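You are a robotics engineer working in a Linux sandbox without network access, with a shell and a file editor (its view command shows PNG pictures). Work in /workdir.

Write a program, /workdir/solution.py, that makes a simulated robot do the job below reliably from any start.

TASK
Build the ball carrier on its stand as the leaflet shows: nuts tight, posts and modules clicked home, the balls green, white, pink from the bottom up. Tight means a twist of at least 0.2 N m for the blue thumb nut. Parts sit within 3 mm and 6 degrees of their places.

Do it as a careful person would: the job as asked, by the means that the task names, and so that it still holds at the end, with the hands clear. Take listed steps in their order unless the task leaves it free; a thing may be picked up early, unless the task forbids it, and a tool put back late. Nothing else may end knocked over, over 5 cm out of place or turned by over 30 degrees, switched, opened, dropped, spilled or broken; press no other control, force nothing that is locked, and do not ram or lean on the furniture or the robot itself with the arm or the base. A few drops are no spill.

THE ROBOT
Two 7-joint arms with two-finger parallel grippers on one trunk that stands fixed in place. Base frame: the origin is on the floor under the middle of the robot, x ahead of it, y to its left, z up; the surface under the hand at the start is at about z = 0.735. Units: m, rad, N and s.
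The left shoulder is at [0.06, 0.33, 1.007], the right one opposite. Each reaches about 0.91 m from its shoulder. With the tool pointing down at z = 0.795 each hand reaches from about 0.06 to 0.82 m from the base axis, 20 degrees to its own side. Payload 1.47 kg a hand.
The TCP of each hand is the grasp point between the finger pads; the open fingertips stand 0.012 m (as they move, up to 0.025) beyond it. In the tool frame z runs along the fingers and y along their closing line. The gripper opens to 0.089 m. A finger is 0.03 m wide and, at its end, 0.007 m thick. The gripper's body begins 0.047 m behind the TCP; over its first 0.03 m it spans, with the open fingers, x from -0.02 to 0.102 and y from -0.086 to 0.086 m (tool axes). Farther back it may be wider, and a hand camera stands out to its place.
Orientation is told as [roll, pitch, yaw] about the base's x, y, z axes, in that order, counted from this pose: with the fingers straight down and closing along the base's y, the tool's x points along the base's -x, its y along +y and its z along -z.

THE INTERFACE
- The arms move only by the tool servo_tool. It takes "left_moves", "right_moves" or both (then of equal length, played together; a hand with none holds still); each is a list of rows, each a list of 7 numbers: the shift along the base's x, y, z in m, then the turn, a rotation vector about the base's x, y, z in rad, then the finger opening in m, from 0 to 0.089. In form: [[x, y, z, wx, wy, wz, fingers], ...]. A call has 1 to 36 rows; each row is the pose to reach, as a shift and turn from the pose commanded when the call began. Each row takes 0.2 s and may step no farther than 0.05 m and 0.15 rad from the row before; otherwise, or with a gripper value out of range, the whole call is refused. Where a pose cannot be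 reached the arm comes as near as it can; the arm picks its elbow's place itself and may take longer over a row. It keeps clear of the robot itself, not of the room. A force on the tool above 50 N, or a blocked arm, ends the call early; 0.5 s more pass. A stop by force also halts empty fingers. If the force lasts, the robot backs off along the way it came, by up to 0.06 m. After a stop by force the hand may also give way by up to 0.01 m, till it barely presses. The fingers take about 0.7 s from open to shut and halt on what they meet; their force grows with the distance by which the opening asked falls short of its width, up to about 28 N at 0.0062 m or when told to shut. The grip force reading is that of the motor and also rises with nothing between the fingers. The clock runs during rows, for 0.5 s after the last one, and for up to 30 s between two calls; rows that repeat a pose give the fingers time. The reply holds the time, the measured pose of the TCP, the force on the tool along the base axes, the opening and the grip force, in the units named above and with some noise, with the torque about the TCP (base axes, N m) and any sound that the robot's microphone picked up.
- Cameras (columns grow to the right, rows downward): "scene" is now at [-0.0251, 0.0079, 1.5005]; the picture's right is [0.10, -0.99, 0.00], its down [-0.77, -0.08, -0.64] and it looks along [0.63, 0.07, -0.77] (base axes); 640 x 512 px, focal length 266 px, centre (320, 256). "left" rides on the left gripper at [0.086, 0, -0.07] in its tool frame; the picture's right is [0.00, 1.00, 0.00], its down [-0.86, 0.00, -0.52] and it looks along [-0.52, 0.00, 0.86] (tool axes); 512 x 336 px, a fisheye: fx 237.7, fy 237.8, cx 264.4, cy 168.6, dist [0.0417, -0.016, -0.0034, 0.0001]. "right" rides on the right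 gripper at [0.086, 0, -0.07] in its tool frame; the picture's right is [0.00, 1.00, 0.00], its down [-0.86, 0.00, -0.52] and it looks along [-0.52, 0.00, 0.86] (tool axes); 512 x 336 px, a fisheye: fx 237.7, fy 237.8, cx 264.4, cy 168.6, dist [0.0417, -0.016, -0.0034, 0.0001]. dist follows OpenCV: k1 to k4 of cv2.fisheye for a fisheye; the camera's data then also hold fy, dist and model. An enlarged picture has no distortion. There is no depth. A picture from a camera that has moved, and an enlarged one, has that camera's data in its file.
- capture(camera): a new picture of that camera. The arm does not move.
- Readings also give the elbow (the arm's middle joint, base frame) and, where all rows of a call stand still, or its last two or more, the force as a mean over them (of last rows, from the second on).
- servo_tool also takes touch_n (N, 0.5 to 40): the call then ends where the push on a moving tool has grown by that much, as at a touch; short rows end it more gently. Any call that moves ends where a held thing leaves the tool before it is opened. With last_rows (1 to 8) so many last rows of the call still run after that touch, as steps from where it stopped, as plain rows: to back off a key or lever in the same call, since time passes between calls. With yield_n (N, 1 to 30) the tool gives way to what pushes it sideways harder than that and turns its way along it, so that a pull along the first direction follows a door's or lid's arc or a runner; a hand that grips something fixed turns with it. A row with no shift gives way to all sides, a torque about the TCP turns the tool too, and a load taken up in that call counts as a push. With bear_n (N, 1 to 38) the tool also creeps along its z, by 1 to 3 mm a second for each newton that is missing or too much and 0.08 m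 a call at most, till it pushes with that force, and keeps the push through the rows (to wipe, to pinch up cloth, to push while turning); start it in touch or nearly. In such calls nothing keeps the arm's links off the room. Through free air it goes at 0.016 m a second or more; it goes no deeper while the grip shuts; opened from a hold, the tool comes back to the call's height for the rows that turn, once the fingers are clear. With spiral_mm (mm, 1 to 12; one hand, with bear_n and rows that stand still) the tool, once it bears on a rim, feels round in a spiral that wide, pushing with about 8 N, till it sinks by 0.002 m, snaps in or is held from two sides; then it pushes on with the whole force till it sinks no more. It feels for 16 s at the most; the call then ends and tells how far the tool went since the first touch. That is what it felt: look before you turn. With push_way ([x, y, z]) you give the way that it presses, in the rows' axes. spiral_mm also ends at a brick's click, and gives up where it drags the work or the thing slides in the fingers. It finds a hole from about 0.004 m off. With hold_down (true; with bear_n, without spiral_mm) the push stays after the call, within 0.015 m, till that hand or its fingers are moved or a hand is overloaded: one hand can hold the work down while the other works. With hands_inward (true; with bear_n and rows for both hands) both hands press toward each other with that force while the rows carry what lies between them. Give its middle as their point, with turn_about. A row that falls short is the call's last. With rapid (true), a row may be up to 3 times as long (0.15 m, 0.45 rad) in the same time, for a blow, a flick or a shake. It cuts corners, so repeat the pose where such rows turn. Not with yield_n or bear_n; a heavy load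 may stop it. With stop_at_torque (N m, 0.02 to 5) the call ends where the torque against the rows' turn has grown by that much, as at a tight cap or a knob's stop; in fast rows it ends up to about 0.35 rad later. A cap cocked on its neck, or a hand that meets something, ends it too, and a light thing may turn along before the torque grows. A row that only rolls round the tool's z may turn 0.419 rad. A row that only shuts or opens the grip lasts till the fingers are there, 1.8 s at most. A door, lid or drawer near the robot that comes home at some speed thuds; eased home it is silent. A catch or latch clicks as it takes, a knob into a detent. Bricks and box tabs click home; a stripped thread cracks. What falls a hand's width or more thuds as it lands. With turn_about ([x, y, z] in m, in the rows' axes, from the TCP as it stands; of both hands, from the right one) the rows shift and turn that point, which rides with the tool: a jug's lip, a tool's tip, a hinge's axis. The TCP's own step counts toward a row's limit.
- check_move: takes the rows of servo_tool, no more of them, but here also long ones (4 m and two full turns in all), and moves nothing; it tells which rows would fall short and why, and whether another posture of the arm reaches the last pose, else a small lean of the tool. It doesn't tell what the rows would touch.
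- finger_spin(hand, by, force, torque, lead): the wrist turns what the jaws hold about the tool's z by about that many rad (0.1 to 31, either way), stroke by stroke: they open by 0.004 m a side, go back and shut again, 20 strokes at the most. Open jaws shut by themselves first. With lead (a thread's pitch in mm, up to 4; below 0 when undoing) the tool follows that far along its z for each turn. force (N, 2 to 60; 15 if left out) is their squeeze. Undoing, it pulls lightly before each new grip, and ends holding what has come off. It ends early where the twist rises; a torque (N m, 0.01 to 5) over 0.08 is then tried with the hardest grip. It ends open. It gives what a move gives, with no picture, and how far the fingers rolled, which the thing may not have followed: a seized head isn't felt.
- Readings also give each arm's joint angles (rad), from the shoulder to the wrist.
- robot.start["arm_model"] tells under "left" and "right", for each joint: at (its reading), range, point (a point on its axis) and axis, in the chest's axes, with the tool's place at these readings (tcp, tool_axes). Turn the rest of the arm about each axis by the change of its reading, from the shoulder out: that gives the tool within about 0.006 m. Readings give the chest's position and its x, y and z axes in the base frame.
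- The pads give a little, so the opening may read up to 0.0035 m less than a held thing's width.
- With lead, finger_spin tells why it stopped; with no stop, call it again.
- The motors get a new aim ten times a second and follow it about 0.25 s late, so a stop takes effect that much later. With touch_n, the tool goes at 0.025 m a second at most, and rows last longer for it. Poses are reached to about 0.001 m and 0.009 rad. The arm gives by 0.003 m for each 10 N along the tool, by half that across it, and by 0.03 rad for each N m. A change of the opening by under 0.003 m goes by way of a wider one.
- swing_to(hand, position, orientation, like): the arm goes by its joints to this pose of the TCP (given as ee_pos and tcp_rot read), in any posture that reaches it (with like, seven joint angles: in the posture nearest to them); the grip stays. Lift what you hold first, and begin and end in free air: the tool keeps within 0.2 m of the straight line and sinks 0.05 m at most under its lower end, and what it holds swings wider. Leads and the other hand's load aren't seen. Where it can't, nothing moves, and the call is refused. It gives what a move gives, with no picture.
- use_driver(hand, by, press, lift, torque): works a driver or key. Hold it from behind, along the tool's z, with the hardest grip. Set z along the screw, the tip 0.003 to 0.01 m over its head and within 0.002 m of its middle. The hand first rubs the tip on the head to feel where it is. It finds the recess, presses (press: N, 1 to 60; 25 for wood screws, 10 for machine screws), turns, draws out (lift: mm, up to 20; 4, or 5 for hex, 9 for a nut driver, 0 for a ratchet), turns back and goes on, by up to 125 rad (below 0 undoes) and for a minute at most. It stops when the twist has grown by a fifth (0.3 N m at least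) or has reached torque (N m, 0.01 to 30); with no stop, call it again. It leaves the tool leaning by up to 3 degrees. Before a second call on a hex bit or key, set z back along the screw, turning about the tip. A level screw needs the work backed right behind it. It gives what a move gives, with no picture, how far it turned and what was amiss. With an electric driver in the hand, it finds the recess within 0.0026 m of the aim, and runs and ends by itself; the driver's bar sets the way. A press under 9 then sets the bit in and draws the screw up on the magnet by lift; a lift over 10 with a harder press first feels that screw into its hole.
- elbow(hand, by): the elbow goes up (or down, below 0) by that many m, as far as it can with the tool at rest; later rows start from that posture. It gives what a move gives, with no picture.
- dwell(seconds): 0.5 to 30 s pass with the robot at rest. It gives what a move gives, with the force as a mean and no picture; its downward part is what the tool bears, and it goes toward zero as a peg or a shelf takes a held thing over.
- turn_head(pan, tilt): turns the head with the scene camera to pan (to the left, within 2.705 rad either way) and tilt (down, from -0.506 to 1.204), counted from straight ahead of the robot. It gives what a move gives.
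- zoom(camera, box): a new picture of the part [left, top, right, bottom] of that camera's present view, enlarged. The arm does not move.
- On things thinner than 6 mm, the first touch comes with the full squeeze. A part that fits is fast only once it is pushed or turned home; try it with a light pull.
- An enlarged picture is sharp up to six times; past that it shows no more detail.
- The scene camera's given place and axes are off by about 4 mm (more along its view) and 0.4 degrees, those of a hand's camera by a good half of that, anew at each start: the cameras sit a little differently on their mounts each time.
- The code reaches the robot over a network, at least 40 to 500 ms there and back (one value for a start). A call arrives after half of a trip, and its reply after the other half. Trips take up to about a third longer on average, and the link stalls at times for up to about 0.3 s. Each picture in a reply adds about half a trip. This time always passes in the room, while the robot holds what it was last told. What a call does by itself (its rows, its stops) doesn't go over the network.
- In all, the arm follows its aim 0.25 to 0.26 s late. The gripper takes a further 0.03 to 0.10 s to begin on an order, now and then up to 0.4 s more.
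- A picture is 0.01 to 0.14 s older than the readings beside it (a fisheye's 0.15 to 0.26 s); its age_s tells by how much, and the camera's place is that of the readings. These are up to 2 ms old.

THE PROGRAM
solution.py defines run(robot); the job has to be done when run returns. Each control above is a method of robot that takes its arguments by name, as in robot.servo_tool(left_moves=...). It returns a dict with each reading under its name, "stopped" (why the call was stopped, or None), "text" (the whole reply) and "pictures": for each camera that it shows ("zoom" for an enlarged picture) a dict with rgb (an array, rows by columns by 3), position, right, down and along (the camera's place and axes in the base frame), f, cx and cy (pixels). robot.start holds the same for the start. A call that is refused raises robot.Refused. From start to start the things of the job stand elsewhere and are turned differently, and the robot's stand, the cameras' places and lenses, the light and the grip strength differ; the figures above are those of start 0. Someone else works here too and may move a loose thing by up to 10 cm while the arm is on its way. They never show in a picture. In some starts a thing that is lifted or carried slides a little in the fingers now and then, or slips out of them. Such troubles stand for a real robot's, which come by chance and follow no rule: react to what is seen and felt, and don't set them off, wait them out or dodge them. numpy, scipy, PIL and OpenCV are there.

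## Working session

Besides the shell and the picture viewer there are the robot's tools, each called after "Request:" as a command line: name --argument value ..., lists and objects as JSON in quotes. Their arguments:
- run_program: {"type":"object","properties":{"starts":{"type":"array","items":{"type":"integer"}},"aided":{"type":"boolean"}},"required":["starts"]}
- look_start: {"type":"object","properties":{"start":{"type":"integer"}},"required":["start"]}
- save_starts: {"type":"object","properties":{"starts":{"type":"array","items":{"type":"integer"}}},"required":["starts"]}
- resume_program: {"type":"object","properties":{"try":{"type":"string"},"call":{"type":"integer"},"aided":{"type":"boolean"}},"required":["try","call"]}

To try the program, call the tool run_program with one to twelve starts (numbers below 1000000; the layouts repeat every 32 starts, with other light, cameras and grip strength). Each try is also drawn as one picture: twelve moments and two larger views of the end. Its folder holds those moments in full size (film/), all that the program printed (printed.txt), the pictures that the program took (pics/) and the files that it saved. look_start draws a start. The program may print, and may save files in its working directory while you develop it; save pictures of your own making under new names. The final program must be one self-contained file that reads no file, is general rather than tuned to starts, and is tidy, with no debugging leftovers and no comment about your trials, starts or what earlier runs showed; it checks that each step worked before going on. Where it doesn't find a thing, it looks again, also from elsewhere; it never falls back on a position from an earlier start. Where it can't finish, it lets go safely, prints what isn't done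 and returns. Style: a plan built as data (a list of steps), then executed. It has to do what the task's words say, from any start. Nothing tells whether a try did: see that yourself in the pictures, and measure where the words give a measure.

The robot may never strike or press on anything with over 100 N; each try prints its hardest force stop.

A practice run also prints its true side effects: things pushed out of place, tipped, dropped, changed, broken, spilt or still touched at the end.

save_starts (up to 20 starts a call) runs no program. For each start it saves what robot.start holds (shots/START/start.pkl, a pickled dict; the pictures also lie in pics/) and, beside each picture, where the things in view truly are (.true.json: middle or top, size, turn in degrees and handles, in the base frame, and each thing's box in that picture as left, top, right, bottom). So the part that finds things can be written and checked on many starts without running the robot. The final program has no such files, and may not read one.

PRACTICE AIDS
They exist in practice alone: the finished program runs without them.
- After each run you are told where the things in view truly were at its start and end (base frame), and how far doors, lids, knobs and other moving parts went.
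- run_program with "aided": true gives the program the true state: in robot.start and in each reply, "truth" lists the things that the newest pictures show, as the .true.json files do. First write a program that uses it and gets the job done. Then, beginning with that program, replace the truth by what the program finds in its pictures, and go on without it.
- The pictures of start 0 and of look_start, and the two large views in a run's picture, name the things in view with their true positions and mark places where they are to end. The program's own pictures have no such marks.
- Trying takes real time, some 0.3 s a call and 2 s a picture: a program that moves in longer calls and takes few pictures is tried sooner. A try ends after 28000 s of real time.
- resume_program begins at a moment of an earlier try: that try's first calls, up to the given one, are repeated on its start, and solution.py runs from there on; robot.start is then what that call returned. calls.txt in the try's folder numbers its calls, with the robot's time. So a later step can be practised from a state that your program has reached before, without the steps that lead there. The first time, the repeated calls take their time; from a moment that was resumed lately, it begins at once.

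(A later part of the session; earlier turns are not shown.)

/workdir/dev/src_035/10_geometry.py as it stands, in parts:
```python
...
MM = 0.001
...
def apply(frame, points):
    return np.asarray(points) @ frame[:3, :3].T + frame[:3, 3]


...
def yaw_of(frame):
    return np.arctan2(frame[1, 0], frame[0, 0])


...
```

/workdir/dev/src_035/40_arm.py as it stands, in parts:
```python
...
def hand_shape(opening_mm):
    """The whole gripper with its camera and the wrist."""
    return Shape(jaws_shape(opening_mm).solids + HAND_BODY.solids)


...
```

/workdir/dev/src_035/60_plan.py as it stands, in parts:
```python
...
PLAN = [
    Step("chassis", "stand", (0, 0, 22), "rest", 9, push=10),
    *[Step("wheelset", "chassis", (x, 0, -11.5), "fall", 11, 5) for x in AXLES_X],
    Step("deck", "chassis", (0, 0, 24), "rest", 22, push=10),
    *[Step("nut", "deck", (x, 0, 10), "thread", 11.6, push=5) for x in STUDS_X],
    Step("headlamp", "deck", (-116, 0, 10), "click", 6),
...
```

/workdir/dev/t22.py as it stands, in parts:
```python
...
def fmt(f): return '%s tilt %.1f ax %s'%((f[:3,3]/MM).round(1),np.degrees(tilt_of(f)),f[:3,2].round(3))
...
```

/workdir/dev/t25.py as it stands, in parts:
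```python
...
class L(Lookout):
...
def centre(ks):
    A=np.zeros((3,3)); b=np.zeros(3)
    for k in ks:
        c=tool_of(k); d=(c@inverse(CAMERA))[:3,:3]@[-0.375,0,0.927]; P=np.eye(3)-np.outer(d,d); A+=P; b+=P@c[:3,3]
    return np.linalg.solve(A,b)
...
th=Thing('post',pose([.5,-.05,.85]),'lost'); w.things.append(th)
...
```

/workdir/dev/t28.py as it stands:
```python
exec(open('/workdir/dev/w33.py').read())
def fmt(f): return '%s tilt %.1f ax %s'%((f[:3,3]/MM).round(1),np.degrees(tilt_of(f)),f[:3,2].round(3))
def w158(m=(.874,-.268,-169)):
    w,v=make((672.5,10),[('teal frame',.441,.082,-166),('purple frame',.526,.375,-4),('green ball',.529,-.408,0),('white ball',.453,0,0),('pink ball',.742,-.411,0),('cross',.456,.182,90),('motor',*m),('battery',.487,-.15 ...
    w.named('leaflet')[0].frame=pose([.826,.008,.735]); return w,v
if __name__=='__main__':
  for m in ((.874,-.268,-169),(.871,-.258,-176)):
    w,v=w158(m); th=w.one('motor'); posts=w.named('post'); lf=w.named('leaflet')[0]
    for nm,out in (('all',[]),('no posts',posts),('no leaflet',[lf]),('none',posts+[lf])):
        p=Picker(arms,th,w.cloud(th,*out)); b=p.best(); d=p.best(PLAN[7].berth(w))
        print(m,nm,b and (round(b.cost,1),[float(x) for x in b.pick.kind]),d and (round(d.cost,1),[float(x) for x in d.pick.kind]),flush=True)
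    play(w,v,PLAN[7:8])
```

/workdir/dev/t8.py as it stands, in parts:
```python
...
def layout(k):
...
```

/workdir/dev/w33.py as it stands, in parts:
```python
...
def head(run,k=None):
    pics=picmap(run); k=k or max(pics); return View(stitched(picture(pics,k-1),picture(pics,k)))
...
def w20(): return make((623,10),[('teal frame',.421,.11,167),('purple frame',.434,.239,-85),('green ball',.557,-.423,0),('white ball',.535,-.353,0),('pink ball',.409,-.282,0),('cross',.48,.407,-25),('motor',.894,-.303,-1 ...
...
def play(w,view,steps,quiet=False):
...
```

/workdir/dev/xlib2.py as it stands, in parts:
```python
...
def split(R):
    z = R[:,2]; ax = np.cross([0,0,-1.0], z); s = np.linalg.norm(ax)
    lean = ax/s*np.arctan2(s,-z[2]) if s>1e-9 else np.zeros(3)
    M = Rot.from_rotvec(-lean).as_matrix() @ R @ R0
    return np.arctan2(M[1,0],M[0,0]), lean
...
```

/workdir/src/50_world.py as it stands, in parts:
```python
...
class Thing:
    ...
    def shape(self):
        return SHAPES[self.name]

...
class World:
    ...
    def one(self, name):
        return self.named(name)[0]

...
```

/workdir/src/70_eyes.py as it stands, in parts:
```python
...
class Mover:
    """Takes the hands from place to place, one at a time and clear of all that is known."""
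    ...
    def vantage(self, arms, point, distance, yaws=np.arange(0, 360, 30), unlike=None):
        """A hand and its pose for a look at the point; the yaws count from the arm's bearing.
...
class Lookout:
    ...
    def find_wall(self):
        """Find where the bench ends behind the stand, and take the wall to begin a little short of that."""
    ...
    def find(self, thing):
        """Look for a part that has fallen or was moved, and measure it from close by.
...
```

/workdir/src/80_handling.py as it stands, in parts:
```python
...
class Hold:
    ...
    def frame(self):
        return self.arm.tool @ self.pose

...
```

```bash
cd /workdir; cat dev/t8.py; cat dev/mk.py dev/r1.py dev/final.py; (time timeout 500 python dev/t28.py) 2>&1 | tail -30
```

```text
# offline planner check on true layouts
exec(open('/workdir/dev/t6.py').read().split("if __name__")[0])
STANDS={0:(611,105),1:(610,207),2:(574,109),3:(528,63),4:(619,160),5:(516,14),6:(672,55),7:(516,58),9:(567,119),11:(627,53),13:(571,152),14:(529,174),15:(677,118),17:(585,108),18:(523,108),8:(522,210)}
class FakeArm(Arm):
    def __init__(s,side): s.side=side; s.sign=1 if side=='left' else -1; s.shoulder=np.array([0.06,s.sign*0.33,1.007]); s.shunned=[]
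class FakeView:
    def __init__(s,c): s.c=c
    def shows(s,p): return np.ones(p.shape[:-1],bool)
    def covered(s,p,o): return np.zeros(p.shape[:-1],bool)
    def over_bench(s,p,t=0): return s.sample(0,p,0)>0
    def sample(s,col,p,b): return ((p[...,0]>s.c[0]-0.265)&(p[...,1]>s.c[1]-0.44)).astype(float)
def layout(k):
    fs=sorted(glob.glob('/workdir/runs/0[12]*_start%d/world00.pkl'%k)+glob.glob('/workdir/runs/0[2-9]*_start%d/world00.pkl'%(k+32)))
    if fs and fs[-1]>'/workdir/runs/017':
        w=World(); w.things+=[Thing(*t) for t in pickle.load(open(fs[-1],'rb'))]
        return w,FakeView(w.one('stand').frame[:3,3])
    w=World(); c=np.array([*STANDS[k],735])*MM
    for n,d,yaw in (('stand',(0,0),-90),('post holder',(58,-300),90),('ball tray',(-10,-300),90),('wheel tray',(33,274),90),('gear',(-77,505),0),('leaflet',(148,10),0),('leaflet',(148,800),0)):
        w.things.append(Thing(n,pose(c+np.array([*d,0])*MM,np.radians(yaw)),'fixed'))
    for x in (-69,-23,23,69): w.things.append(Thing('post',w.one('post holder').frame@pose([x*MM,0,0.015])))
    for n,ts in truth(k).items():
        for t in ts:
            if n not in SHAPES: continue
            yaw=np.radians(t['yaw']); p=np.array(t['centre'])-turn(UP*yaw)@SHAPES[n].middle; p[2]=max(0.735,p[2]) if n=='wheelset' or 'ball' in n else 0.735
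            w.things.append(Thing(n,pose(p,yaw)))
    return w,FakeView(c)
def log(*a): pass
if __name__=='__main__':
  arms=[FakeArm('left'),FakeArm('right')]
  for k in map(int,sys.argv[1].split(',')):
    w,view=layout(k); w.wall=w.one('stand').frame[:3,3]+list(product([0.358],np.arange(-1.1,1.1,0.015),np.arange(0,0.55,0.015))); out=[]; T0=time.time(); P=Planner(w,arms)
    for st in PLAN:
        t0=time.time()
        for tries in range(8):
            try: move,spot=P.next_move(st,view)
            except Trouble as e: out.append('%s:NONE'%st.part); move=None; break
            if move is None or isinstance(move,Touch): out.append('%s:%s'%(st.part,'DRAG' if move else 'NONE')); move=None; break
            if spot is None: break
            move.thing.examined=tilt_of(spot)>0.1
            out.append('<%s %s%d/%.1f to %d,%d>'%(move.thing.name,move.arm.side[0],round(np.degrees(np.arcsin((move.thing.frame@move.pick.tool)[2,0]))),move.cost,*(spot[:2,3]*1e3))); move.thing.frame=spot
        th=move.thing if move else w.named(st.part,'loose')[0]
        if move:
            a=move.arm; berth=st.berth(w)
            s=moved(th.frame@move.pick.tool,UP*LIFT); g=moved(berth.frame@move.place.tool,UP*berth.hover)
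            r=route(a,s,g,None,move.pick.width,w.cloud(th),(th.shape,inverse(move.pick.tool)))
            if move.cost>1.5 or not r: out.append('%s:%s%d/%.1f%s'%(st.part[:6],a.side[0],round(np.degrees(np.arcsin((move.thing.frame@move.pick.tool)[2,0]))),move.cost,'' if r else ' NOROUTE'))
        th.frame=st.target(w); th.state='built'; th.step=st
        if time.time()-t0>10: out.append('[%s %.0fs]'%(st.part[:4],time.time()-t0))
    print(k,' '.join(out),'%.0fs'%(time.time()-T0),flush=True)
# usage: mk.py runfile SEED [DROP LOOSE]  -> solution.py (dev build)
import sys,glob,py_compile
rf,last=sys.argv[1],int(sys.argv[2])
s='\n\n'.join(open(f).read() for f in sorted(glob.glob('/workdir/src/*.py'))+['/workdir/dev/devlog.py',rf])+f'\nLAST={last}\n'
if len(sys.argv)>3: s+=f'DROP={sys.argv[3]}\nLOOSE={sys.argv[4]}\n'
open('/workdir/solution.py','w').write(s); py_compile.compile('/workdir/solution.py',doraise=True)
import random
STOP=99; DROP=0.0; LOOSE=0.0
_H={'row':None,'rng':None,'b':None}
_grip=Handler.grip
def _grip2(self,move):
    hold=_grip(self,move)
    _H['row']=_H['rng'].randint(3,34) if _H['rng'].random()<DROP*(0.3 if 'ball' in hold.thing.name or hold.thing.name in ('wheelset','chassis','deck') else 4 if hold.thing.name=='post' else 1) else None
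    return hold
Handler.grip=_grip2
_lead=Mover.lead
def _lead2(self,arm,way):
    k,hold=_H['row'],_H['b'].handler.hold
    if hold and k is not None:
        _H['row']=None; k=min(k,len(way)-2); rows=[]
        for i,t in enumerate(way[:k+2]):
            rows.append([*map(float,t[:3,3]-arm.aim[:3,3]),*map(float,turn_between(arm.aim,t)),arm.opening if i<k else min(OPEN,arm.width+0.012)])
        if max(length(np.array(r[3:6])) for r in rows)<2.8:
            log('DROP',hold.thing.name,k,way[k]@hold.pose); print('test drop',hold.thing.name,end='; ')
            self.link.call('servo_tool',**{arm.side+'_moves':rows}); arm.aim=arm.tool; arm.opening=rows[-1][-1]
            raise Trouble('test drop')
    _lead(self,arm,way)
Mover.lead=_lead2
_click=Handler.click
def _click2(self,hold,step,place,attempt):
    if attempt==0 and _H['rng'].random()<LOOSE:
        c=self.link.clicks
        if self.lower(hold,place,2.5*MM)<3.4*MM and self.link.clicks==c: log('LOOSE',hold.thing.name); print('test loose',hold.thing.name,end='; '); return True
        if self.link.clicks>c: return True
    return _click(self,hold,step,place,attempt)
Handler.click=_click2
def run(robot):
    b=_H['b']=Builder(robot); i=-1; _H['rng']=random.Random(float(robot.start['left_ee_pos'][0])+LAST)
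    skipped=[]; un=b.unfinished; b.unfinished=lambda:[s for s in un() if s not in skipped]
    try:
        b.persist(b.lookout.survey)
        for _ in range(40):
            if not b.unfinished() or PLAN.index(b.unfinished()[0])>=STOP: break
            i=PLAN.index(b.unfinished()[0])
            log('=== STEP',i,PLAN[i].part,'real',round(time.time()-_L['t0']))
            pickle.dump([(t.name,t.frame,t.state) for t in b.world.things],open('world%02d.pkl'%i,'wb'))
            try: b.persist(b.advance,PLAN[i])
            except Trouble as e:
                pickle.dump([(t.name,t.frame,t.state,t.examined) for t in b.world.things],open('fail%02d.pkl'%i,'wb'))
                if i not in (1,2,4,5,6,7,9,16,17,18) or len(skipped)>1: raise
                print('skipped',i,e); b.handler.recover(); skipped.append(PLAN[i])
                b.world.things[:]=[t for t in b.world.things if t.state!='lost']
        print('all done')
    except Trouble as e: print('stopped at',i,e)
    except Exception:
        import traceback; log(traceback.format_exc()); print('CRASH at',i,traceback.format_exc()[-200:])
    try: b.withdraw(); b.lookout.overview()
    except Exception as e: print('end',repr(e))
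    print('calls',_L['n'],'real',round(time.time()-_L['t0']),'clicks',b.link.clicks,'unheard',b.unheard)
# builds the final solution.py: src/*.py without the log lines
import glob,re,ast,py_compile
s='\n\n'.join(open(f).read().rstrip('\n')+'\n' for f in sorted(glob.glob('/workdir/src/*.py')))
s=''.join(l for l in s.splitlines(True) if not re.match(r'\s*log\(',l))
s=s.replace('except self.link.robot.Refused as refusal:','except self.link.robot.Refused:')
assert 'log(' not in s.replace('np.log(','')
open('/workdir/solution.py','w').write(s); py_compile.compile('/workdir/solution.py',doraise=True)
print(len(s.splitlines()),'lines; longest',max(map(len,s.splitlines())))
(0.874, -0.268, -169) all None None
(0.874, -0.268, -169) no posts (np.float64(2.3), [1.0, 90.0, -28.0, 0.0, 0.0, 4.5]) (np.float64(4.0), [1.0, 270.0, 28.0, 0.0, 0.0, 4.5])
(0.874, -0.268, -169) no leaflet None None
(0.874, -0.268, -169) none (np.float64(2.3), [1.0, 90.0, -28.0, 0.0, 0.0, 4.5]) (np.float64(4.0), [1.0, 270.0, 28.0, 0.0, 0.0, 4.5])
motor | post right 22.6 [ 730. -313.  750.] -> (array([532.,  83., 743.]), array([-0., -1.,  0.])) [0.0, 0.0, 0.0, -50.0, 10.2, 4.8]   24s
motor | motor right 5.2 [ 871. -255.  735.] -> (array([ 512., -273.,  735.]), array([0., 0., 1.])) [1.0, 90.0, -28.0, 10.0, 0.0, 4.5]   5s
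motor | motor right 0.0 [ 512. -273.  735.] -> None [0.0, 270.0, 0.0, 0.0, 0.0, 10.0]   0s
(0.871, -0.258, -176) all None None
(0.871, -0.258, -176) no posts (np.float64(2.3), [1.0, 90.0, -28.0, 0.0, 0.0, 4.5]) (np.float64(3.9), [1.0, 270.0, 28.0, 0.0, 0.0, 4.5])
(0.871, -0.258, -176) no leaflet (np.float64(5.6), [2.0, 270.0, 28.0, 20.0, 0.0, 4.5]) (np.float64(8.8), [2.0, 270.0, 28.0, 20.0, 0.0, 4.5])
(0.871, -0.258, -176) none (np.float64(2.3), [1.0, 90.0, -28.0, 0.0, 0.0, 4.5]) (np.float64(3.9), [1.0, 270.0, 28.0, 0.0, 0.0, 4.5])
motor | post right 21.5 [ 730. -221.  750.] -> (array([532.,  83., 743.]), array([-0., -1.,  0.])) [0.0, 0.0, 0.0, -50.0, 10.2, 4.8]   16s
motor | motor right 5.1 [ 870. -245.  735.] -> None [1.0, 270.0, 28.0, 10.0, 0.0, 4.5]   2s

real	0m58.530s
user	0m59.653s
sys	0m0.154s
```

```bash
cd /workdir; cat src/80_handling.py
```

```text
# ---------------------------------------------------------------- handling

SQUEEZE = 0.02                                           # how far short of a part's width the jaws aim
KEPT = (MM, 0.5 * MM, 0.1 * MM, 0.003, 0.003, 0.01)      # how far off a held part may be, tool axes
SLID = (3 * MM, 0.5 * MM, 3 * MM, 0.02, 0.1, 0.02)       # the same for one that has slid
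SEATED = 3 * MM                                          # a part that stops no higher is down
ENGAGED = 8.6 * MM                                       # a nut that stops no higher has its stud in it
THREAD_PITCH = 1.25                                      # mm
TIGHT = 0.35                                             # N m, the twist that is asked for
TIGHT_ENOUGH = 0.24                                      # N m, where the fingers can give no more
# Where a part is offered, try after try: mm from its place along the tool's x and y.
PROBES = ((0, 0), (0, 0), (1.2, 0), (-1.2, 0), (0, 0), (0, 1), (0, -1), (0, 0), (2.4, 0), (-2.4, 0), (1, 1), (-1, -1))


@dataclass
class Hold:
    """A part in a hand."""
    arm: Arm
    thing: Thing
    pose: np.ndarray        # in the tool's frame
    width: float
    origin: np.ndarray      # where it stood, clear of what overhung it
    way_up: list            # the tool's poses that lift it from there; none once it is up

    @property
    def load(self):
        return self.thing.shape, self.pose

    @property
    def frame(self):
        return self.arm.tool @ self.pose

    @property
    def gripped(self):
        return abs(self.arm.width - self.width) < 3 * MM

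    def tool_for(self, frame):
        return frame @ inverse(self.pose)

    def aim_for(self, point):
        """The aim that brings the part's foot to a point without turning the tool."""
        arm = self.arm
        return moved(arm.aim, point - arm.aim[:3, 3] - arm.tool[:3, :3] @ self.pose[:3, 3])

    def height(self, place):
        """How far the part stands above a place."""
        return (apply(self.frame, self.thing.shape.middle) - apply(place, self.thing.shape.middle))[2]

    def check(self):
        if not self.gripped:
            raise Trouble(f"the {self.thing.name} has left the hand")


class Handler:
    """Takes parts, carries them and lets them go."""

    def __init__(self, link, world, mover, lookout):
        self.link, self.world, self.mover, self.lookout = link, world, mover, lookout
        self.hold = None

    def grip(self, move):
        """Look at a part from close by and close the jaws on it."""
        arm, thing = move.arm, move.thing
        arm.opening = move.opening
        self.mover.travel(arm, backed(thing.frame @ move.pick.tool, LOOK_BACK))
        if not self.lookout.inspect(arm, thing):
            thing.state = "lost"
            raise Trouble(f"the {thing.name} is not where it was")
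        tool = thing.frame @ move.pick.tool
        cloud = around(self.world.cloud(thing), thing.middle)
        shift = way_out(thing, cloud)[0]
        cost, opening = pick_cost(arm, thing, move.pick, cloud, shift)
        if cost > move.cost + 4 or length(turn_between(arm.tool, tool)) > 0.3:
            raise Trouble(f"the {thing.name} lies otherwise than was planned for")
        arm.opening = opening
        between = apply(inverse(tool), thing.skin)
        reach = tip_reach(opening) - between[np.abs(between[:, 0]) < 0.02, 2].min()
        start, before = backed(tool, LOOK_BACK), backed(tool, min(LOOK_BACK, reach + 8 * MM))
        if (arm.follow(glide(arm.aim, start, 0.02) + glide(start, before, 0.015), still=1)
                or arm.slide(tool, 0.005, still=1, touch_n=4)) and length(arm.tool[:3, 3] - tool[:3, 3]) > 2.5 * MM:
            raise Trouble(f"a finger met something on its way to the {thing.name}")
        arm.set_fingers(move.pick.width - SQUEEZE)
        log("closed", arm.width / MM, move.pick.width / MM, arm.reading("finger_force"), (arm.tool[:3, 3] - tool[:3, 3]) / MM, "elbow", (arm.reading("elbow") - arm.posture(arm.tool).elbow) / MM)
        if not -4.5 * MM < arm.width - move.pick.width < 2 * MM:
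            raise Trouble(f"the jaws did not close on the {thing.name}")
        in_hand, symmetry = inverse(arm.tool) @ thing.frame, move.pick.tool @ inverse(move.place.tool)
        in_hand[1, 3] = inverse(move.pick.tool)[1, 3]
        corners = [UP * SKIM, shift + UP * SKIM] * int(shift.any()) + [shift + UP * LIFT]
        way_up = resampled([arm.aim] + [moved(arm.aim, corner) for corner in corners], 0.008)
        self.hold = Hold(arm, thing, in_hand @ symmetry, arm.width, moved(thing.frame, shift) @ symmetry, way_up)
        thing.state = "held"
        return self.hold

    def carry(self, hold, tool):
        """Take a part somewhere, and see there how it sits in the hand."""
        arm = hold.arm
        way = self.mover.way(arm, [arm.aim, *hold.way_up][-1], tool, hold.load)
        if hold.way_up and hold.thing.examined:
            self.free(hold)
        way, hold.way_up = hold.way_up + way, []
        self.mover.lead(arm, way)
        self.review(hold)

    def free(self, hold):
        """Lift a fallen part gently, and let it be if it is caught on something."""
        arm, start = hold.arm, hold.arm.aim
        if arm.follow(hold.way_up, touch_n=10) and hold.gripped:
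            arm.shunned.append(start)
            arm.slide(start, 0.005, touch_n=4)
            self.let_go(hold, hold.frame, "lost")
            raise Trouble(f"the {hold.thing.name} is caught on something")
        hold.way_up = []
        hold.check()

    def review(self, hold):
        """See how a part sits in the hand."""
        arm, shape, others = hold.arm, hold.thing.shape, self.world.others()
        hold.check()
        if hold.thing.name in BALLS:
            return
        skin = apply(hold.frame, shape.skin)
        views = [arm.look(near(skin, arm.tool[:3, 3], 0.075), 16)]
        if hold.thing.name == "post":
            views.append(arm.look(skin[shape.skin[:, 2] < 0.075], 8))
        kept, share = fit(views, shape, hold.frame, KEPT, others, (2, 1.2, 1.2), arm.tool[:3, :3])
        slid, slid_share = fit(views, shape, hold.frame, SLID, others, (6, 4, 3, 2, 1.2, 1.2), arm.tool[:3, :3])
        log("review", hold.frame, "kept", share, kept, "slid", slid_share, slid, arm.width / MM)
        far = length(apply(kept, shape.hull) - apply(slid, shape.hull)).max() > 0.01
        if slid_share > max(0.38, share / (0.88 if far and slid_share > 0.62 else 0.6)):
            hold.pose = inverse(arm.tool) @ slid
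        elif share > 0.25:
            hold.pose = inverse(arm.tool) @ kept

    def let_go(self, hold, frame, state):
        """Open the jaws as far as there is room for, and draw the hand back."""
        arm, cloud = hold.arm, around(self.world.cloud(), frame[:3, 3])
        hold.thing.frame, hold.thing.state, self.hold = frame, state, None
        openings = [min(hold.width + MM + spare, OPEN) for spare in (LET_GO, 0.012, 0.018)]
        roomy = [opening for opening in openings
                 if all(clearance(arm, backed(arm.aim, back), opening, cloud, enough=6 * MM) > 5 * MM for back in (0, 0.025, 0.05))]
        arm.set_fingers(max(arm.width, openings[0], *roomy))
        arm.slide(backed(arm.aim, LOOK_BACK), 0.012, still=1)

    def offer(self, hold, place, height, probe=(0, 0)):
        """Bring a part upright over a place, and down to that height. Gives the place as it is aimed at."""
        arm = hold.arm
        aimed = moved(place, arm.tool[:3, :2] @ np.multiply(probe, MM) * [1, 1, 0])
        level = max(height, hold.height(place))
        arm.slide(hold.tool_for(moved(aimed, UP * level)), 0.015, still=1)
        arm.slide(hold.aim_for(aimed[:3, 3] + UP * height), 0.005, still=1, touch_n=3)
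        log("above", hold.frame, aimed)
        return aimed

    def lower(self, hold, place, height, touch=3):
        """Go straight down till the part is at that height above a place, or touches. Gives its height."""
        arm = hold.arm
        drop = hold.height(place) - height
        arm.slide(moved(arm.aim, -UP * drop), max(drop / 35, 1.2 * MM), touch_n=touch)
        log("lowered", hold.height(place) / MM, hold.frame, arm.reading("contact_force"), arm.reading("moment"))
        hold.check()
        return hold.height(place)

    def lift_off(self, hold, place, height):
        """Draw a part straight up to that height above a place."""
        hold.arm.slide(moved(hold.arm.aim, UP * max(0, height - hold.height(place))), 0.005)

    def feel(self, hold, push):
        """Rub a part round in a small spiral on what it has met, till it sinks in."""
        hold.arm.follow([hold.arm.aim] * 6, bear_n=push, push_way=[0, 0, -1], spiral_mm=3)
        log("pressed", hold.frame, hold.arm.reading("contact_force"))
        hold.check()

    def put_down(self, hold, frame):
        """Set a part down on the bench or in its holder."""
        thing = hold.thing
        plugged = thing.name == "post" and tilt_of(frame) < 0.1
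        for probe in PROBES if plugged else PROBES[:1]:
            self.carry(hold, hold.tool_for(moved(frame, UP * LIFT)))
            self.offer(hold, frame, 13 * MM, probe)
            if self.lower(hold, frame, -0.025) > 2 * SEATED and plugged:
                self.feel(hold, 2)
                self.lower(hold, frame, -0.025)
            if hold.height(frame) < 2 * SEATED or not plugged:
                break
            self.lift_off(hold, frame, 0.02)
        if hold.height(frame) > 2 * SEATED and not thing.astray and frame is not hold.origin:
            raise Trouble(f"something is in the way of the {thing.name}")
        unsure = (thing.astray or thing.name == "post") and not plugged or abs(hold.height(frame)) > 2 * SEATED
        thing.examined = False
        self.let_go(hold, frame, "lost" if unsure else "loose")

    def stations(self, hold, berth):
        """Poses from which a hand that holds a part may measure the base round its berth."""
        arm, cloud = hold.arm, around(self.world.cloud(), berth.frame[:3, 3])
        hover = hold.tool_for(moved(berth.frame, UP * berth.hover))
        long = hold.thing.shape.radius > 0.1
        shifts = [(0, -0.075), (0, 0.075)] if long else [(-0.04, 0), (-0.02, -0.045), (-0.02, 0.045)]

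        def cost(tool):
            return strain(arm, [tool]) + crowding(clearance(arm, tool, arm.width, cloud, hold.load) - 0.012)

        beside = [min((moved(hover, hover[:3, :2] @ shift * [1, 1, 0] + UP * rise) for rise in (0, 0.015, 0.03)), key=cost)
                  for shift in shifts]
        beside = sorted(beside, key=lambda tool: round(cost(tool), 0))
        beside = beside[:1] + [tool for tool in beside[1:] if cost(tool) < 20]
        return beside if long else [hover] + [tool for tool in beside if cost(tool) < 20]

    def sight(self, hold, base, berth):
        """Carry a part to its berth, and measure the base from there with the same hand."""
        views, best = [], (0, base.frame)
        for tool in self.stations(hold, berth):
            self.carry(hold, tool)
            view = hold.arm.look(near(base.skin, berth.frame[:3, 3], 0.085), 12)
            view.jaws.append((hold.thing.shape, hold.frame))
            views.append(view)
            others = self.world.others(base)
            frame, share = fit(views, base.shape, base.frame, STEADY, others, (4, 3, 2, 1.2, 1.2))
            if share < 0.68:
                shifted = fit(views, base.shape, locate(view, base.name, base.frame, 0.018, 0.08, others)[0], LYING, others)
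                frame, share = shifted if shifted[1] > share + 0.12 else (frame, share)
            log("sight", base.name, share, frame, base.frame)
            best = max(best, (share + 0.06 * len(views), frame), key=lambda one: one[0])
            if best[0] > 0.66:
                break
        if best[0] < 0.55:
            raise Trouble(f"the {base.name} could not be measured")
        change = best[1] @ inverse(base.frame)
        for thing in self.world.things:
            if thing is base or thing.state == base.state == "built":
                thing.frame = squared(change @ thing.frame)
        if len(views) > 1:
            self.carry(hold, hold.tool_for(moved(change @ berth.frame, UP * berth.hover)))

    def mount(self, hold, step):
        """Bring a held part to its place on the carrier and join it there."""
        arm, entry = hold.arm, step.entry * MM
        for attempt, probe in enumerate(PROBES):
            self.sight(hold, self.world.one(step.base), step.berth(self.world))
            place = step.target(self.world)
            if step.joint == "thread" and tilt_of(POINTING_DOWN @ hold.pose[:3, :3]) > 0.06:
                raise Trouble(f"the {step.part} sits askew in the hand")
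            self.offer(hold, place, entry + 4 * MM, probe)
            if getattr(self, step.joint)(hold, step, place, attempt):
                return
            sagged = hold.height(place) - entry
            if 1.5 * MM < sagged < 8 * MM:
                hold.pose = inverse(arm.tool) @ moved(hold.frame, -UP * sagged)
            self.lift_off(hold, place, entry + 14 * MM)
        raise Trouble(f"the {step.part} did not go home")

    def leave(self, hold, step):
        """Let go of a part that is joined. One that has neither snapped nor come tight must be seen at its place."""
        log("seated", hold.frame, step.target(self.world))
        hold.thing.step = step
        self.let_go(hold, step.target(self.world), "built")
        if not step.fastened and not self.lookout.confirm(hold.arm, hold.thing, step):
            hold.thing.state = "lost"
            raise Trouble(f"the {step.part} is not at its place")

    def rest(self, hold, step, place, attempt):
        """Lower a part till it lies on the one below, feeling its way onto the pegs."""
        if self.lower(hold, place, -3 * MM) > SEATED:
            self.feel(hold, step.push)
        return hold.height(place) < 1.5 * SEATED

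    def fall(self, hold, step, place, attempt):
        """Lower a part as far as the hand can go with it."""
        goal = step.release * MM
        limit = (step.entry - 1) * MM if step.part == "wheelset" else goal + SEATED
        if self.lower(hold, place, goal) > limit and attempt % 2 and step.part != "wheelset":
            self.feel(hold, step.push)
            self.lower(hold, place, min(goal, hold.height(place)))
        return hold.height(place) < limit

    def click(self, hold, step, place, attempt):
        """Push a part down, each time harder, till it is heard to snap."""
        clicks, entered = self.link.clicks, (step.entry - 2) * MM
        if self.lower(hold, place, -4 * MM) > entered and self.link.clicks <= clicks and attempt % 2:
            self.feel(hold, step.push)
        for force in (7, 12):
            if self.link.clicks <= clicks and hold.height(place) < entered:
                self.lower(hold, place, -1.3 * force * MM, force)
        if self.link.clicks <= clicks and hold.height(place) < -4 * SEATED:
            raise Trouble(f"the {step.part} has turned in the hand")
        return self.link.clicks > clicks

    def thread(self, hold, step, place, attempt):
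        """Set a nut on its stud and spin it down."""
        if self.lower(hold, place, 0) > ENGAGED:
            self.feel(hold, step.push)
            self.lift_off(hold, hold.frame, 2 * MM)
            if self.lower(hold, place, 0) > ENGAGED:
                return False
        self.review(hold)
        if hold.height(place) > ENGAGED + MM or tilt_of(hold.frame) > 0.08:
            return False
        self.tighten(hold, place)
        return True

    def tighten(self, hold, place):
        """Spin a nut that has its stud in it till it is tight."""
        arm = hold.arm
        for _ in range(8):
            text = self.link.call("finger_spin", hand=arm.side, by=13, force=15, torque=TIGHT, lead=THREAD_PITCH)["text"]
            arm.aim, arm.opening = arm.tool, arm.width
            log("spun", hold.height(place) / MM, hold.frame, arm.reading("contact_force"), arm.width / MM)
            stalled = [float(torque) for torque in re.findall(r"at about (\d+\.\d+) N m", text)]
            if "rose to the torque" in text or max(stalled, default=0) >= TIGHT_ENOUGH:
                if hold.height(place) < 1.5 * SEATED:
                    return
                break
            if arm.width < hold.width:
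                break
            centre = [*place[:2, 3], arm.aim[2, 3] + max(0, -hold.height(place))]
            arm.slide(pose(centre, rotation=tool_axes(yaw_and_lean(arm.aim)[0])), still=1)
        self.let_go(hold, hold.frame, "lost")
        raise Trouble("the nut did not come tight")

    def drag(self, touch):
        """Draw a part along with the closed fingertips on its top, for as long as they stay up there."""
        arm, thing = touch.arm, touch.thing
        arm.set_fingers(0)
        self.mover.travel(arm, moved(touch.tool, UP * 0.02))
        thing.state = "lost"
        if arm.slide(moved(touch.tool, -UP * 8 * MM), 1.2 * MM, touch_n=3):
            start = arm.aim
            for station in glide(start, moved(start, touch.shift), 0.02):
                if arm.slide(station, 0.004, bear_n=5, push_way=[0, 0, -1]) or arm.tool[2, 3] < start[2, 3] - 4 * MM:
                    break
            thing.frame = moved(thing.frame, (arm.tool - start)[:3, 3] * [1, 1, 0])
            log("dragged", touch.shift / MM, (arm.tool[:3, 3] - start[:3, 3]) / MM, arm.reading("contact_force"))
        arm.slide(moved(arm.aim, UP * LIFT), 0.005)

    def press(self, touch):
        """Push on a part with the closed fingertips, each time harder, till it is heard to snap."""
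        arm, thing, tool = touch.arm, touch.thing, touch.tool
        clicks, above = self.link.clicks, moved(tool, UP * 0.02)
        arm.set_fingers(0)
        self.mover.travel(arm, above)
        for force in (3, 7, 12):
            met = arm.slide(moved(tool, -UP * (4 + 0.6 * force) * MM), 1.2 * MM, touch_n=force)
            log("press", thing.name, force, (arm.tool[:3, 3] - tool[:3, 3]) / MM)
            if self.link.clicks > clicks:
                break
        if not met and self.link.clicks <= clicks:
            thing.state = "lost"
        arm.slide(above, 0.005)

    def recover(self):
        """After a trouble: put back what is held, and get the hands clear."""
        hold = self.hold
        if hold and hold.way_up:
            self.let_go(hold, hold.thing.frame, "loose")
        elif hold and hold.gripped:
            self.lift_off(hold, hold.frame, LIFT)
            self.put_down(hold, hold.origin)
        elif hold:
            hold.thing.frame, hold.thing.state, self.hold = hold.frame, "lost", None
        for arm in self.mover.arms:
            if not arm.parked:
                arm.set_fingers(max(arm.opening, arm.width + LET_GO))
                arm.slide(raised(arm, backed(arm.aim, 0.04), 0), 0.012)

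    def abandon(self):
        """Lower a part that could not be put back till it touches something, and leave it there."""
        hold = self.hold
        if hold:
            drop = lowest(hold.thing.shape, hold.frame) + 2 * MM
            hold.arm.slide(moved(hold.arm.aim, -UP * drop), 0.005, touch_n=3)
            self.let_go(hold, hold.frame, "lost")
```

```bash
cd /workdir; cat > dev/t31.py <<'E'
exec(open('/workdir/dev/w33.py').read())
w,v=w20(); play(w,v,PLAN[7:14])
E
(timeout 560 python dev/t31.py > /tmp/t31.txt 2>&1 &) ; timeout 560 python dev/t8.py 3,4,0,1,2,5,6,7 2>&1 | cut -c1-400; cat /tmp/t31.txt
```

```text
3 <wheelset l0/0.0 to 422,451> chassis:DRAG <deck r0/0.0 to 402,-28> <battery r0/0.4 to 382,171> <teal frame l0/0.0 to 422,-208> 37s
4 <wheelset l0/0.0 to 502,-148> <deck l0/0.0 to 502,131> wheels:l0/1.8 <motor r10/0.9 to 422,-142> <pink ball l-10/1.0 to 482,-48> <receiver l-40/22.5 to 422,31> post:l10/2.2 post:l-20/4.3 post:r20/4.5 post:r10/1.7 <white ball r28/4.7 to 462,51> 46s
0 <deck l0/0.0 to 422,579> <nut l0/0.0 to 422,59> <purple frame l0/0.0 to 502,59> <white ball r0/0.0 to 522,-140> post:l-20/4.5 post:r10/2.5 post:r10/1.7 green :r10/2.2 pink b:r0/1.8 42s
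1 <wheelset l0/0.0 to 422,-80> wheels:l19/5.9 headla:l-10/3.6 post:l10/2.1 post:l-20/4.2 post:r-20/4.2 <green ball r0/0.0 to 502,-40> pink b:l19/2.3 34s
2 <wheelset l0/0.0 to 612,541> <nut r0/9.3 to 372,61> <receiver r0/0.0 to 352,281> headla:r20/4.0 34s
5 <deck l0/0.3 to 383,-180> <nut l0/0.0 to 303,-100> <pink ball l0/0.2 to 343,399> 31s
6 <wheelset l0/0.0 to 473,490> <deck l0/0.0 to 653,490> <headlamp l10/2.7 to 553,34> wheels:l0/1.8 wheels:l10/1.9 post:r20/5.6 post:r20/4.4 post:r10/2.8 green :r0/2.8 white :r0/2.1 pink b:r10/2.6 46s
7 <battery l0/0.0 to 302,-70> <white ball l0/0.0 to 522,489> 29s
motor | post right 22.4 [ 681. -313.  750.] -> (array([503., 143., 743.]), array([-0., -1.,  0.])) [0.0, 0.0, 0.0, -50.0, 10.2, 4.8]   24s
motor | post left 22.1 [ 681. -267.  750.] -> (array([ 463., -143.,  743.]), array([0., 1., 0.])) [0.0, 0.0, 0.0, 50.0, -10.2, 4.8]   25s
motor | motor right 5.1 [ 887. -292.  735.] -> None [2.0, 270.0, 28.0, 10.0, 0.0, 4.5]   2s
battery | battery right 0.0 [ 515. -309.  735.] -> None [0.0, 0.0, 0.0, 0.0, 0.0, 10.0]   1s
receiver | receiver left 0.0 [ 416. -182.  735.] -> None [0.0, 0.0, 0.0, 0.0, 0.0, 9.0]   2s
post | post right 21.5 [503. 143. 743.] -> None [0.0, 0.0, 0.0, -50.0, 10.2, 4.8]   1s
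post | post left 21.5 [ 463. -143.  743.] -> None [0.0, 0.0, 0.0, 50.0, -10.2, 4.8]   2s
post | post right 0.9 [ 681. -221.  750.] -> None [0.0, 0.0, 0.0, -10.0, -0.0, 20.0]   1s
post | post right 0.0 [ 681. -359.  750.] -> None [0.0, 0.0, 0.0, 0.0, 0.0, 20.0]   2s
```

```bash
cd /workdir; cat dev/t25.py; echo ------; cat dev/t26.py; echo -----; cat dev/devlog.py
```

```text
exec(open('/workdir/dev/t22.py').read().split("if __name__=='__main__':\n    print('place'")[0])
class L(Lookout):
    def __init__(s,ks,side): s.world=w; s.view=hv; s.q=list(zip(ks,side)); s.mover=type('M',(),{'arms':arms})
    def peek(s,*a,**k):
        k,side=s.q.pop(0); v=F.view(k,{'l':'left','r':'right'}[side]); tool=tool_of(k)@inverse(CAMERA); v.jaws=[(jaws_shape(89),tool),(PALM,tool)]; return v
def centre(ks):
    A=np.zeros((3,3)); b=np.zeros(3)
    for k in ks:
        c=tool_of(k); d=(c@inverse(CAMERA))[:3,:3]@[-0.375,0,0.927]; P=np.eye(3)-np.outer(d,d); A+=P; b+=P@c[:3,3]
    return np.linalg.solve(A,b)
w.things.append(Thing('post',w.sockets()[0]))
th=Thing('post',pose([.5,-.05,.85]),'lost'); w.things.append(th)
if __name__=='__main__':
  res={}
  for ks,side in (((413,416,421),'rrl'),((423,426,428),'lll'),((433,435,438),'rrr'),((440,443,446),'rrr'),((533,535,538),'lll'),((551,554,557),'lll')):
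    p=centre(ks); f,s=L(ks,side).examine(th,p); res[ks[0]]=f; print(ks,(p/MM).round(),f is not None and fmt(f),round(s,2),f is not None and round(min(t.shape.gap(t.frame,apply(f,th.shape.skin),0.05) for t in w.named('leaflet'))/MM,1),flush=True)
  pickle.dump(res,open('/tmp/res163.pkl','wb'))
------
exec(open('/workdir/dev/t25.py').read().split("if __name__=='__main__':\n  res")[0])
g=level_grid(np.array([0.9,0,TABLE_Z]),(0.3,0.8),0.005); b=hv.sample(np.full(len(g),'bench'),g,1)
print('back edge',[(round(g[0,j,1],2),round(g[np.flatnonzero(b[:,j]>0.5).max(initial=0),j,0],3)) for j in range(90,300,15)])
M=Mover.__new__(Mover); M.world=w; M.arms=arms
for a in arms: a.parked=True
for k in (530,548,567,575):
    l=L([],[]); l.view=head(R,k); l.before=head(R,410); pts=list(islice(l.leads(th),3))
    for p in pts:
        a,t=M.vantage(arms,p,0.16+0.7*th.shape.radius,unlike=[])
        print(k,(p/MM).round(),a and (a.side,fmt(t),'hand x max',round(apply(t,hand_shape(89).skin)[:,0].max(),3)))
-----
import pickle, time, base64, zlib
def _fmt(v):
    if isinstance(v,np.ndarray) and v.shape==(4,4):
        rv=np.degrees(turn_between(pose(yaw=yaw_of(v)),v))
        return '[%.1f %.1f %.1f y%.1f%s]'%(*(v[:3,3]-[0,0,TABLE_Z])*1e3,np.degrees(yaw_of(v)),' t%.1f,%.1f'%tuple(rv[:2]) if length(rv)>0.05 else '')
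    if isinstance(v,np.ndarray): return '('+' '.join('%.2f'%x for x in v.ravel())+')'
    if isinstance(v,float): return '%.2f'%v
    return str(v)
_L={'n':0,'t':0,'f':None,'t0':time.time()}
def log(*a):
    if _L['f'] is None: _L['f']=open('log.txt','w')
    _L['f'].write('%d t%.0f '%(_L['n'],_L['t'])+' '.join(map(_fmt,a))+'\n'); _L['f'].flush()
_call=Link.call
def _logged(self,control,**k):
    _L['n']+=1
    r=_call(self,control,**k)
    _L['t']=r.get('clock',_L['t'])
    keep=[l for l in r['text'].split('\n') if l.strip() and not l.startswith(('left_','right_','chest','head','clock','left joints','right joints'))]
    if keep and control not in ('zoom','capture'): log('   >',control,' / '.join(keep).replace('the force on the tool changed by as much as was asked','TOUCH').split('; the commanded pose')[0][:300], *[l for l in keep if 'ound' in l or 'hear' in l])
    if control not in ('zoom','capture'):
        if 'g' not in _L: _L['g']=open('arms.txt','w')
        _L['g'].write('%d %s %s\n'%(_L['n'],control,' '.join('%s %s %s q %s e %s w %s'%(h[0],r[h+'_ee_pos'],r[h+'_tcp_rot'],r[h+'_joint angles'],r[h+'_elbow'],r[h+'_gripper_width']) for h in ('left','right') if h+'_moves' in k or k.get('hand')==h))); _L['g'].flush()
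    if 'truth' in r: _L['truth']=r['truth']
    return r
Link.call=_logged
def keep(views,name,point,world):
    _L['k']=_L.get('k',0)+1
    pickle.dump(dict(name=name,point=point,world=[(t.name,t.frame,t.state) for t in world.things],views=[dict(picture=v.picture,mount=inverse(v.given)@v.frame,bench=v.bench,tool=v.jaws[0][1]) for v in views]),open('exam%03d.pkl'%_L['k'],'wb'))
    return 'exam%03d'%_L['k']
def odd(e):
    import traceback
    if isinstance(e,Trouble): return ''
    print('ODD',repr(e)[:80],end='; '); return 'ODD '+traceback.format_exc()
```

```bash
cd /workdir; cat > dev/t32.py <<'E'
exec(open('/workdir/dev/w33.py').read())
import glob
print(sorted(glob.glob('/workdir/runs/0[12]*_start3/world00.pkl')+glob.glob('/workdir/runs/0[2-9]*_start35/world00.pkl')))
for wall in (0,1):
    w,v=layout(3)
    if wall: w.wall=w.one('stand').frame[:3,3]+list(product([0.358],np.arange(-1.1,1.1,0.015),np.arange(0,0.55,0.015)))
    else: print([(t.name,(t.frame[:3,3]/MM).round().tolist(),round(np.degrees(yaw_of(t.frame)))) for t in w.things if t.name in('stand','chassis','leaflet','wheelset','deck')])
    play(w,v,PLAN[:1])
E
timeout 500 python dev/t32.py; ls shots | tr '\n' ' '; grep -n "def truth" -A12 dev/*.py | head -30
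```

```text
['/workdir/runs/017_start3/world00.pkl', '/workdir/runs/018_start3/world00.pkl', '/workdir/runs/026_start35/world00.pkl']
[('stand', [523.0, 61.0, 735.0], -90), ('leaflet', [674.0, -5.0, 735.0], -4), ('leaflet', [670.0, 864.0, 735.0], 0), ('chassis', [424.0, 207.0, 735.0], -95), ('wheelset', [545.0, 484.0, 735.0], 104), ('wheelset', [519.0, 194.0, 735.0], 33), ('deck', [426.0, -99.0, 735.0], -92)]
chassis | wheelset left 0.0 [519. 194. 735.] -> (array([423., 451., 735.]), array([0., 0., 1.])) [0.0, 90.0, 0.0, 0.0, 0.0, 5.5]   1s
chassis | drag deck [-12.   0.   0.] 0.0
chassis | battery left 0.0 [581. -77. 735.] -> (array([323., -49., 735.]), array([0., 0., 1.])) [0.0, 0.0, 0.0, 0.0, 0.0, 10.0]   0s
chassis | teal frame left 0.5 [596.  94. 735.] -> (array([323., 531., 735.]), array([0., 0., 1.])) [0.0, 0.0, 0.0, 0.0, 0.0, 5.0]   1s
chassis | chassis right 0.0 [424. 207. 735.] -> None [0.0, 0.0, 0.0, 0.0, 0.0, 10.0]   0s
chassis | wheelset left 0.0 [519. 194. 735.] -> (array([423., 451., 735.]), array([0., 0., 1.])) [0.0, 90.0, 0.0, 0.0, 0.0, 5.5]   1s
chassis | drag deck [-12.   0.   0.] 0.0
chassis | battery left 0.0 [581. -77. 735.] -> (array([323., -49., 735.]), array([0., 0., 1.])) [0.0, 0.0, 0.0, 0.0, 0.0, 10.0]   0s
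chassis | teal frame left 0.5 [596.  94. 735.] -> (array([323., 531., 735.]), array([0., 0., 1.])) [0.0, 0.0, 0.0, 0.0, 0.0, 5.0]   1s
chassis | chassis right 0.0 [424. 207. 735.] -> None [0.0, 0.0, 0.0, 0.0, 0.0, 10.0]   0s
0 1 10 11 12 13 14 15 16 17 18 19 2 3 4 5 6 7 8 9 dev/t6.py:6:def truth(k):
dev/t6.py-7-    T={}
dev/t6.py-8-    for t in json.load(open(f'/workdir/shots/{k%32}/pics/000_scene.true.json'))['things']: T.setdefault(NAMES.get(t['name'],t['name']),[]).append(t)
dev/t6.py-9-    return T
dev/t6.py-10-import json
dev/t6.py-11-if __name__=='__main__':
dev/t6.py-12-  for k in map(int,sys.argv[2].split(',')) if len(sys.argv)>2 else D:
dev/t6.py-13-    d=D[k]; v=View(stitched(*d['tiles'])); T=truth(k)
dev/t6.py-14-    for n in sys.argv[1].split(','):
dev/t6.py-15-        t0=time.time(); sh=SHAPES[n]
dev/t6.py-16-        F=search(v,sh,FOLDS.get(n,0),[0.58,0.08],[0.36,0.6])
dev/t6.py-17-        out=[]
dev/t6.py-18-        for fr,share,sc in F:
```

```bash
cd /workdir; head -20 dev/t22.py; cat > dev/t33.py <<'E'
exec(open('/workdir/dev/t25.py').read().split("if __name__=='__main__':\n  res")[0])
M=Mover.__new__(Mover); M.world=w; M.arms=arms
for a in arms: a.parked=True
l=L([],[]); l.find_wall(); print('wall',w.wall[:,0].min(),w.wall[:,0].max())
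for k in (530,548,567,575):
    l=L([],[]); l.view=head(R,k); l.before=head(R,410); pts=list(islice(l.leads(th),3))
    for p in pts:
        a,t=M.vantage(arms,p,0.16+0.7*th.shape.radius,unlike=[])
        print(k,(p/MM).round(),a and (a.side,fmt(t),'hand x max',round(apply(t,hand_shape(89).skin)[:,0].max(),3)))
# find, with the first real views
class L2(L):
    def leads(s,thing): yield centre((413,416,421))
l=L2((413,416,421,423,426,428),'rrllll'); l.broken_off=[]
try: l.find(th); print('found',fmt(th.frame),th.state,l.broken_off)
except Trouble as e: print('trouble',e,l.broken_off)
E
(timeout 560 python dev/t8.py 8,9,11,13,14,15,17,18 > /tmp/t8b.txt 2>&1 &); timeout 500 python dev/t33.py
```

```text
exec(open('/workdir/dev/w33.py').read())
R='035_start163'; F=Final(R,(0.428,-0.1,-92))
def fmt(f): return '%s tilt %.1f ax %s'%((f[:3,3]/MM).round(1),np.degrees(tilt_of(f)),f[:3,2].round(3))
w,fv=make((523,60.5),[('teal frame',.324,.532,90),('purple frame',.33,.271,-89),('green ball',.429,-.291,0),('white ball',.308,-.121,0),('pink ball',.347,-.349,0),('cross',.332,.409,171)],12,0)
ch=pose(w.one('stand').frame[:3,3],np.radians(-1.1))@inverse(pose(w.one('stand').frame[:3,3]))
for t in w.things:
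    if t.state=='built' or t.name=='stand': t.frame=ch@t.frame
hv=head(R,sorted(F.pics)[1])
for t,aside in zip(w.named('leaflet'),(0.01,0.8,-0.89)):
    g=pose(w.one("stand").frame[:3,3]+[0.145,aside,0]); f=locate(hv,'leaflet',g,0.09,0.15)[0]; t.frame,sh=locate(hv,'leaflet',f,0.02,0.04)
    print('leaflet',fmt(t.frame),np.degrees(yaw_of(t.frame)).round(1),round(sh,2))
hv=head(R,530)
def tool_of(k):
    p=picture(F.pics,k); c=pose(p['position'],rotation=np.array([p['right'],p['down'],p['along']]).T); return c
if __name__=='__main__':
    print('place',fmt(PLAN[12].target(w)))
    for k in (448,454,455,456,463,464,472,473,481,515,518): print(k,fmt(tool_of(k)))
    print([(fmt(f),round(s,2)) for f,s in search(hv,'post',WIDE_AREA.mean(0),np.ptp(WIDE_AREA,axis=0)/2,w.others(),tops=ALL_TOPS,rests=RESTS['post'][:1])])
    print(RESTS['post'],PROPS.get('post'),GRIPS['post'])
right calibrated 0.98
left calibrated 0.84
leaflet [673.8  -2.6 735. ] tilt 0.0 ax [-0. -0.  1.] -3.1 0.49
leaflet [663.4 862.  735. ] tilt 0.0 ax [ 0. -0.  1.] 0.4 0.62
leaflet [ 711.9 -804.3  735. ] tilt 0.0 ax [0. 0. 1.] 1.8 0.0
wall 0.848818865466552 0.8908612643218718
530 [705. 268. 750.] ('left', '[705.5 269.5 888.3] tilt 180.0 ax [ 0.  0. -1.]', 'hand x max', np.float64(0.792))
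530 [500. -50. 840.] ('right', '[498.5 -50.9 978.4] tilt 180.0 ax [ 0.  0. -1.]', 'hand x max', np.float64(0.595))
530 [477.   5. 743.] ('right', '[476.4   6.2 881.1] tilt 180.0 ax [ 0.  0. -1.]', 'hand x max', np.float64(0.563))
548 [747. 265. 750.] ('left', '[746.7 266.6 888.3] tilt 180.0 ax [ 0.  0. -1.]', 'hand x max', np.float64(0.833))
548 [500. -50. 840.] ('right', '[498.5 -50.9 978.4] tilt 180.0 ax [ 0.  0. -1.]', 'hand x max', np.float64(0.595))
548 [672. 222. 743.] ('left', '[670.3 222.3 881.1] tilt 180.0 ax [ 0.  0. -1.]', 'hand x max', np.float64(0.777))
567 [776. 230. 750.] ('left', '[727.5 236.3 879.4] tilt 160.0 ax [ 0.34 -0.05 -0.94]', 'hand x max', np.float64(0.805))
567 [717. 213. 805.] ('left', '[715.4 213.4 943.3] tilt 180.0 ax [ 0.  0. -1.]', 'hand x max', np.float64(0.822))
567 [500. -50. 840.] ('right', '[498.5 -50.9 978.4] tilt 180.0 ax [ 0.  0. -1.]', 'hand x max', np.float64(0.595))
575 [776. 230. 750.] ('left', '[727.5 236.3 879.4] tilt 160.0 ax [ 0.34 -0.05 -0.94]', 'hand x max', np.float64(0.805))
575 [717. 213. 805.] ('left', '[715.4 213.4 943.3] tilt 180.0 ax [ 0.  0. -1.]', 'hand x max', np.float64(0.822))
575 [500. -50. 840.] ('right', '[498.5 -50.9 978.4] tilt 180.0 ax [ 0.  0. -1.]', 'hand x max', np.float64(0.595))
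found [401.5  31.  743.8] tilt 63.0 ax [ 0.8  -0.39  0.46] loose []
```

```bash
cd /workdir; python dev/final.py; python dev/lint.py | grep -v "unused local" | head; python dev/mk.py dev/r1.py 14 0 0; echo "STOP=1" >> solution.py; cat /tmp/t8b.txt | cut -c1-300
```

```text
2741 lines; longest 132
used once: []
odd attrs: {'start', 'Refused'}
```

Request:
run_program --starts '[35]'

```text
start 35: the program ran to its end; ended at 350 s after 137 calls; force stops 0; side effects: none; picture: runs/036_start35/film.png
truly, at the start (base frame, m): cart chassis middle [0.426, 0.212, 0.758], turned -95.0 degrees; wheelset middle [0.548, 0.484, 0.763], turned -76.0 degrees; wheelset middle [0.521, 0.194, 0.763], turned 33.0 degrees; cart deck middle [0.428, -0.1, 0.743], turned -92.0 degrees; teal rack frame middle [0.598, 0.093, 0.74], turned 88.0 degrees; purple rack frame middle [0.33, 0.271, 0.74], turned -89.0 degrees; green cargo ball middle [0.429, -0.291, 0.761], turned 163.0 degrees; white cargo ball middle [0.308, -0.121, 0.761], turned -18.0 degrees; pink cargo ball middle [0.347, -0.349, 0.761], turned -17.0 degrees; rack cross middle [0.332, 0.409, 0.747], turned 171.0 degrees; blue thumb nut middle [0.32, 0.122, 0.742], turned 67.0 degrees; blue thumb nut middle [0.34, 0.068, 0.742], turned -45.0 degrees; drive motor middle [0.763, -0.319, 0.752], turned 67.0 degrees; battery block middle [0.583, -0.078, 0.75], turned 32.0 degrees; receiver block middle [0.339, -0.201, 0.746], turned -70.0 degrees; headlamp middle [0.32, 0.013, 0.75], turned -135.0 degrees
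truly, at the end (base frame, m): cart chassis middle [0.523, 0.066, 0.78], turned -90.0 degrees; wheelset middle [0.548, 0.484, 0.763], turned -76.0 degrees; wheelset middle [0.428, 0.45, 0.763], turned 0.0 degrees; cart deck middle [0.416, -0.099, 0.743], turned -90.0 degrees; teal rack frame middle [0.324, 0.53, 0.74], turned 90.0 degrees; purple rack frame middle [0.33, 0.271, 0.74], turned -89.0 degrees; green cargo ball middle [0.429, -0.291, 0.761], turned 163.0 degrees; white cargo ball middle [0.308, -0.121, 0.761], turned -18.0 degrees; pink cargo ball middle [0.347, -0.349, 0.761], turned -17.0 degrees; rack cross middle [0.332, 0.409, 0.747], turned 171.0 degrees; blue thumb nut middle [0.32, 0.122, 0.742], turned 67.0 degrees; blue thumb nut middle [0.34, 0.068, 0.742], turned -45.0 degrees; drive motor middle [0.763, -0.319, 0.752], turned 67.0 degrees; battery block middle [0.303, 0.193, 0.75], turned 90.0 degrees; receiver block middle [0.339, -0.201, 0.746], turned -70.0 degrees; headlamp middle [0.32, 0.013, 0.75], turned -135.0 degrees
all done
calls 137 real 342 clicks 0 unheard 0
```

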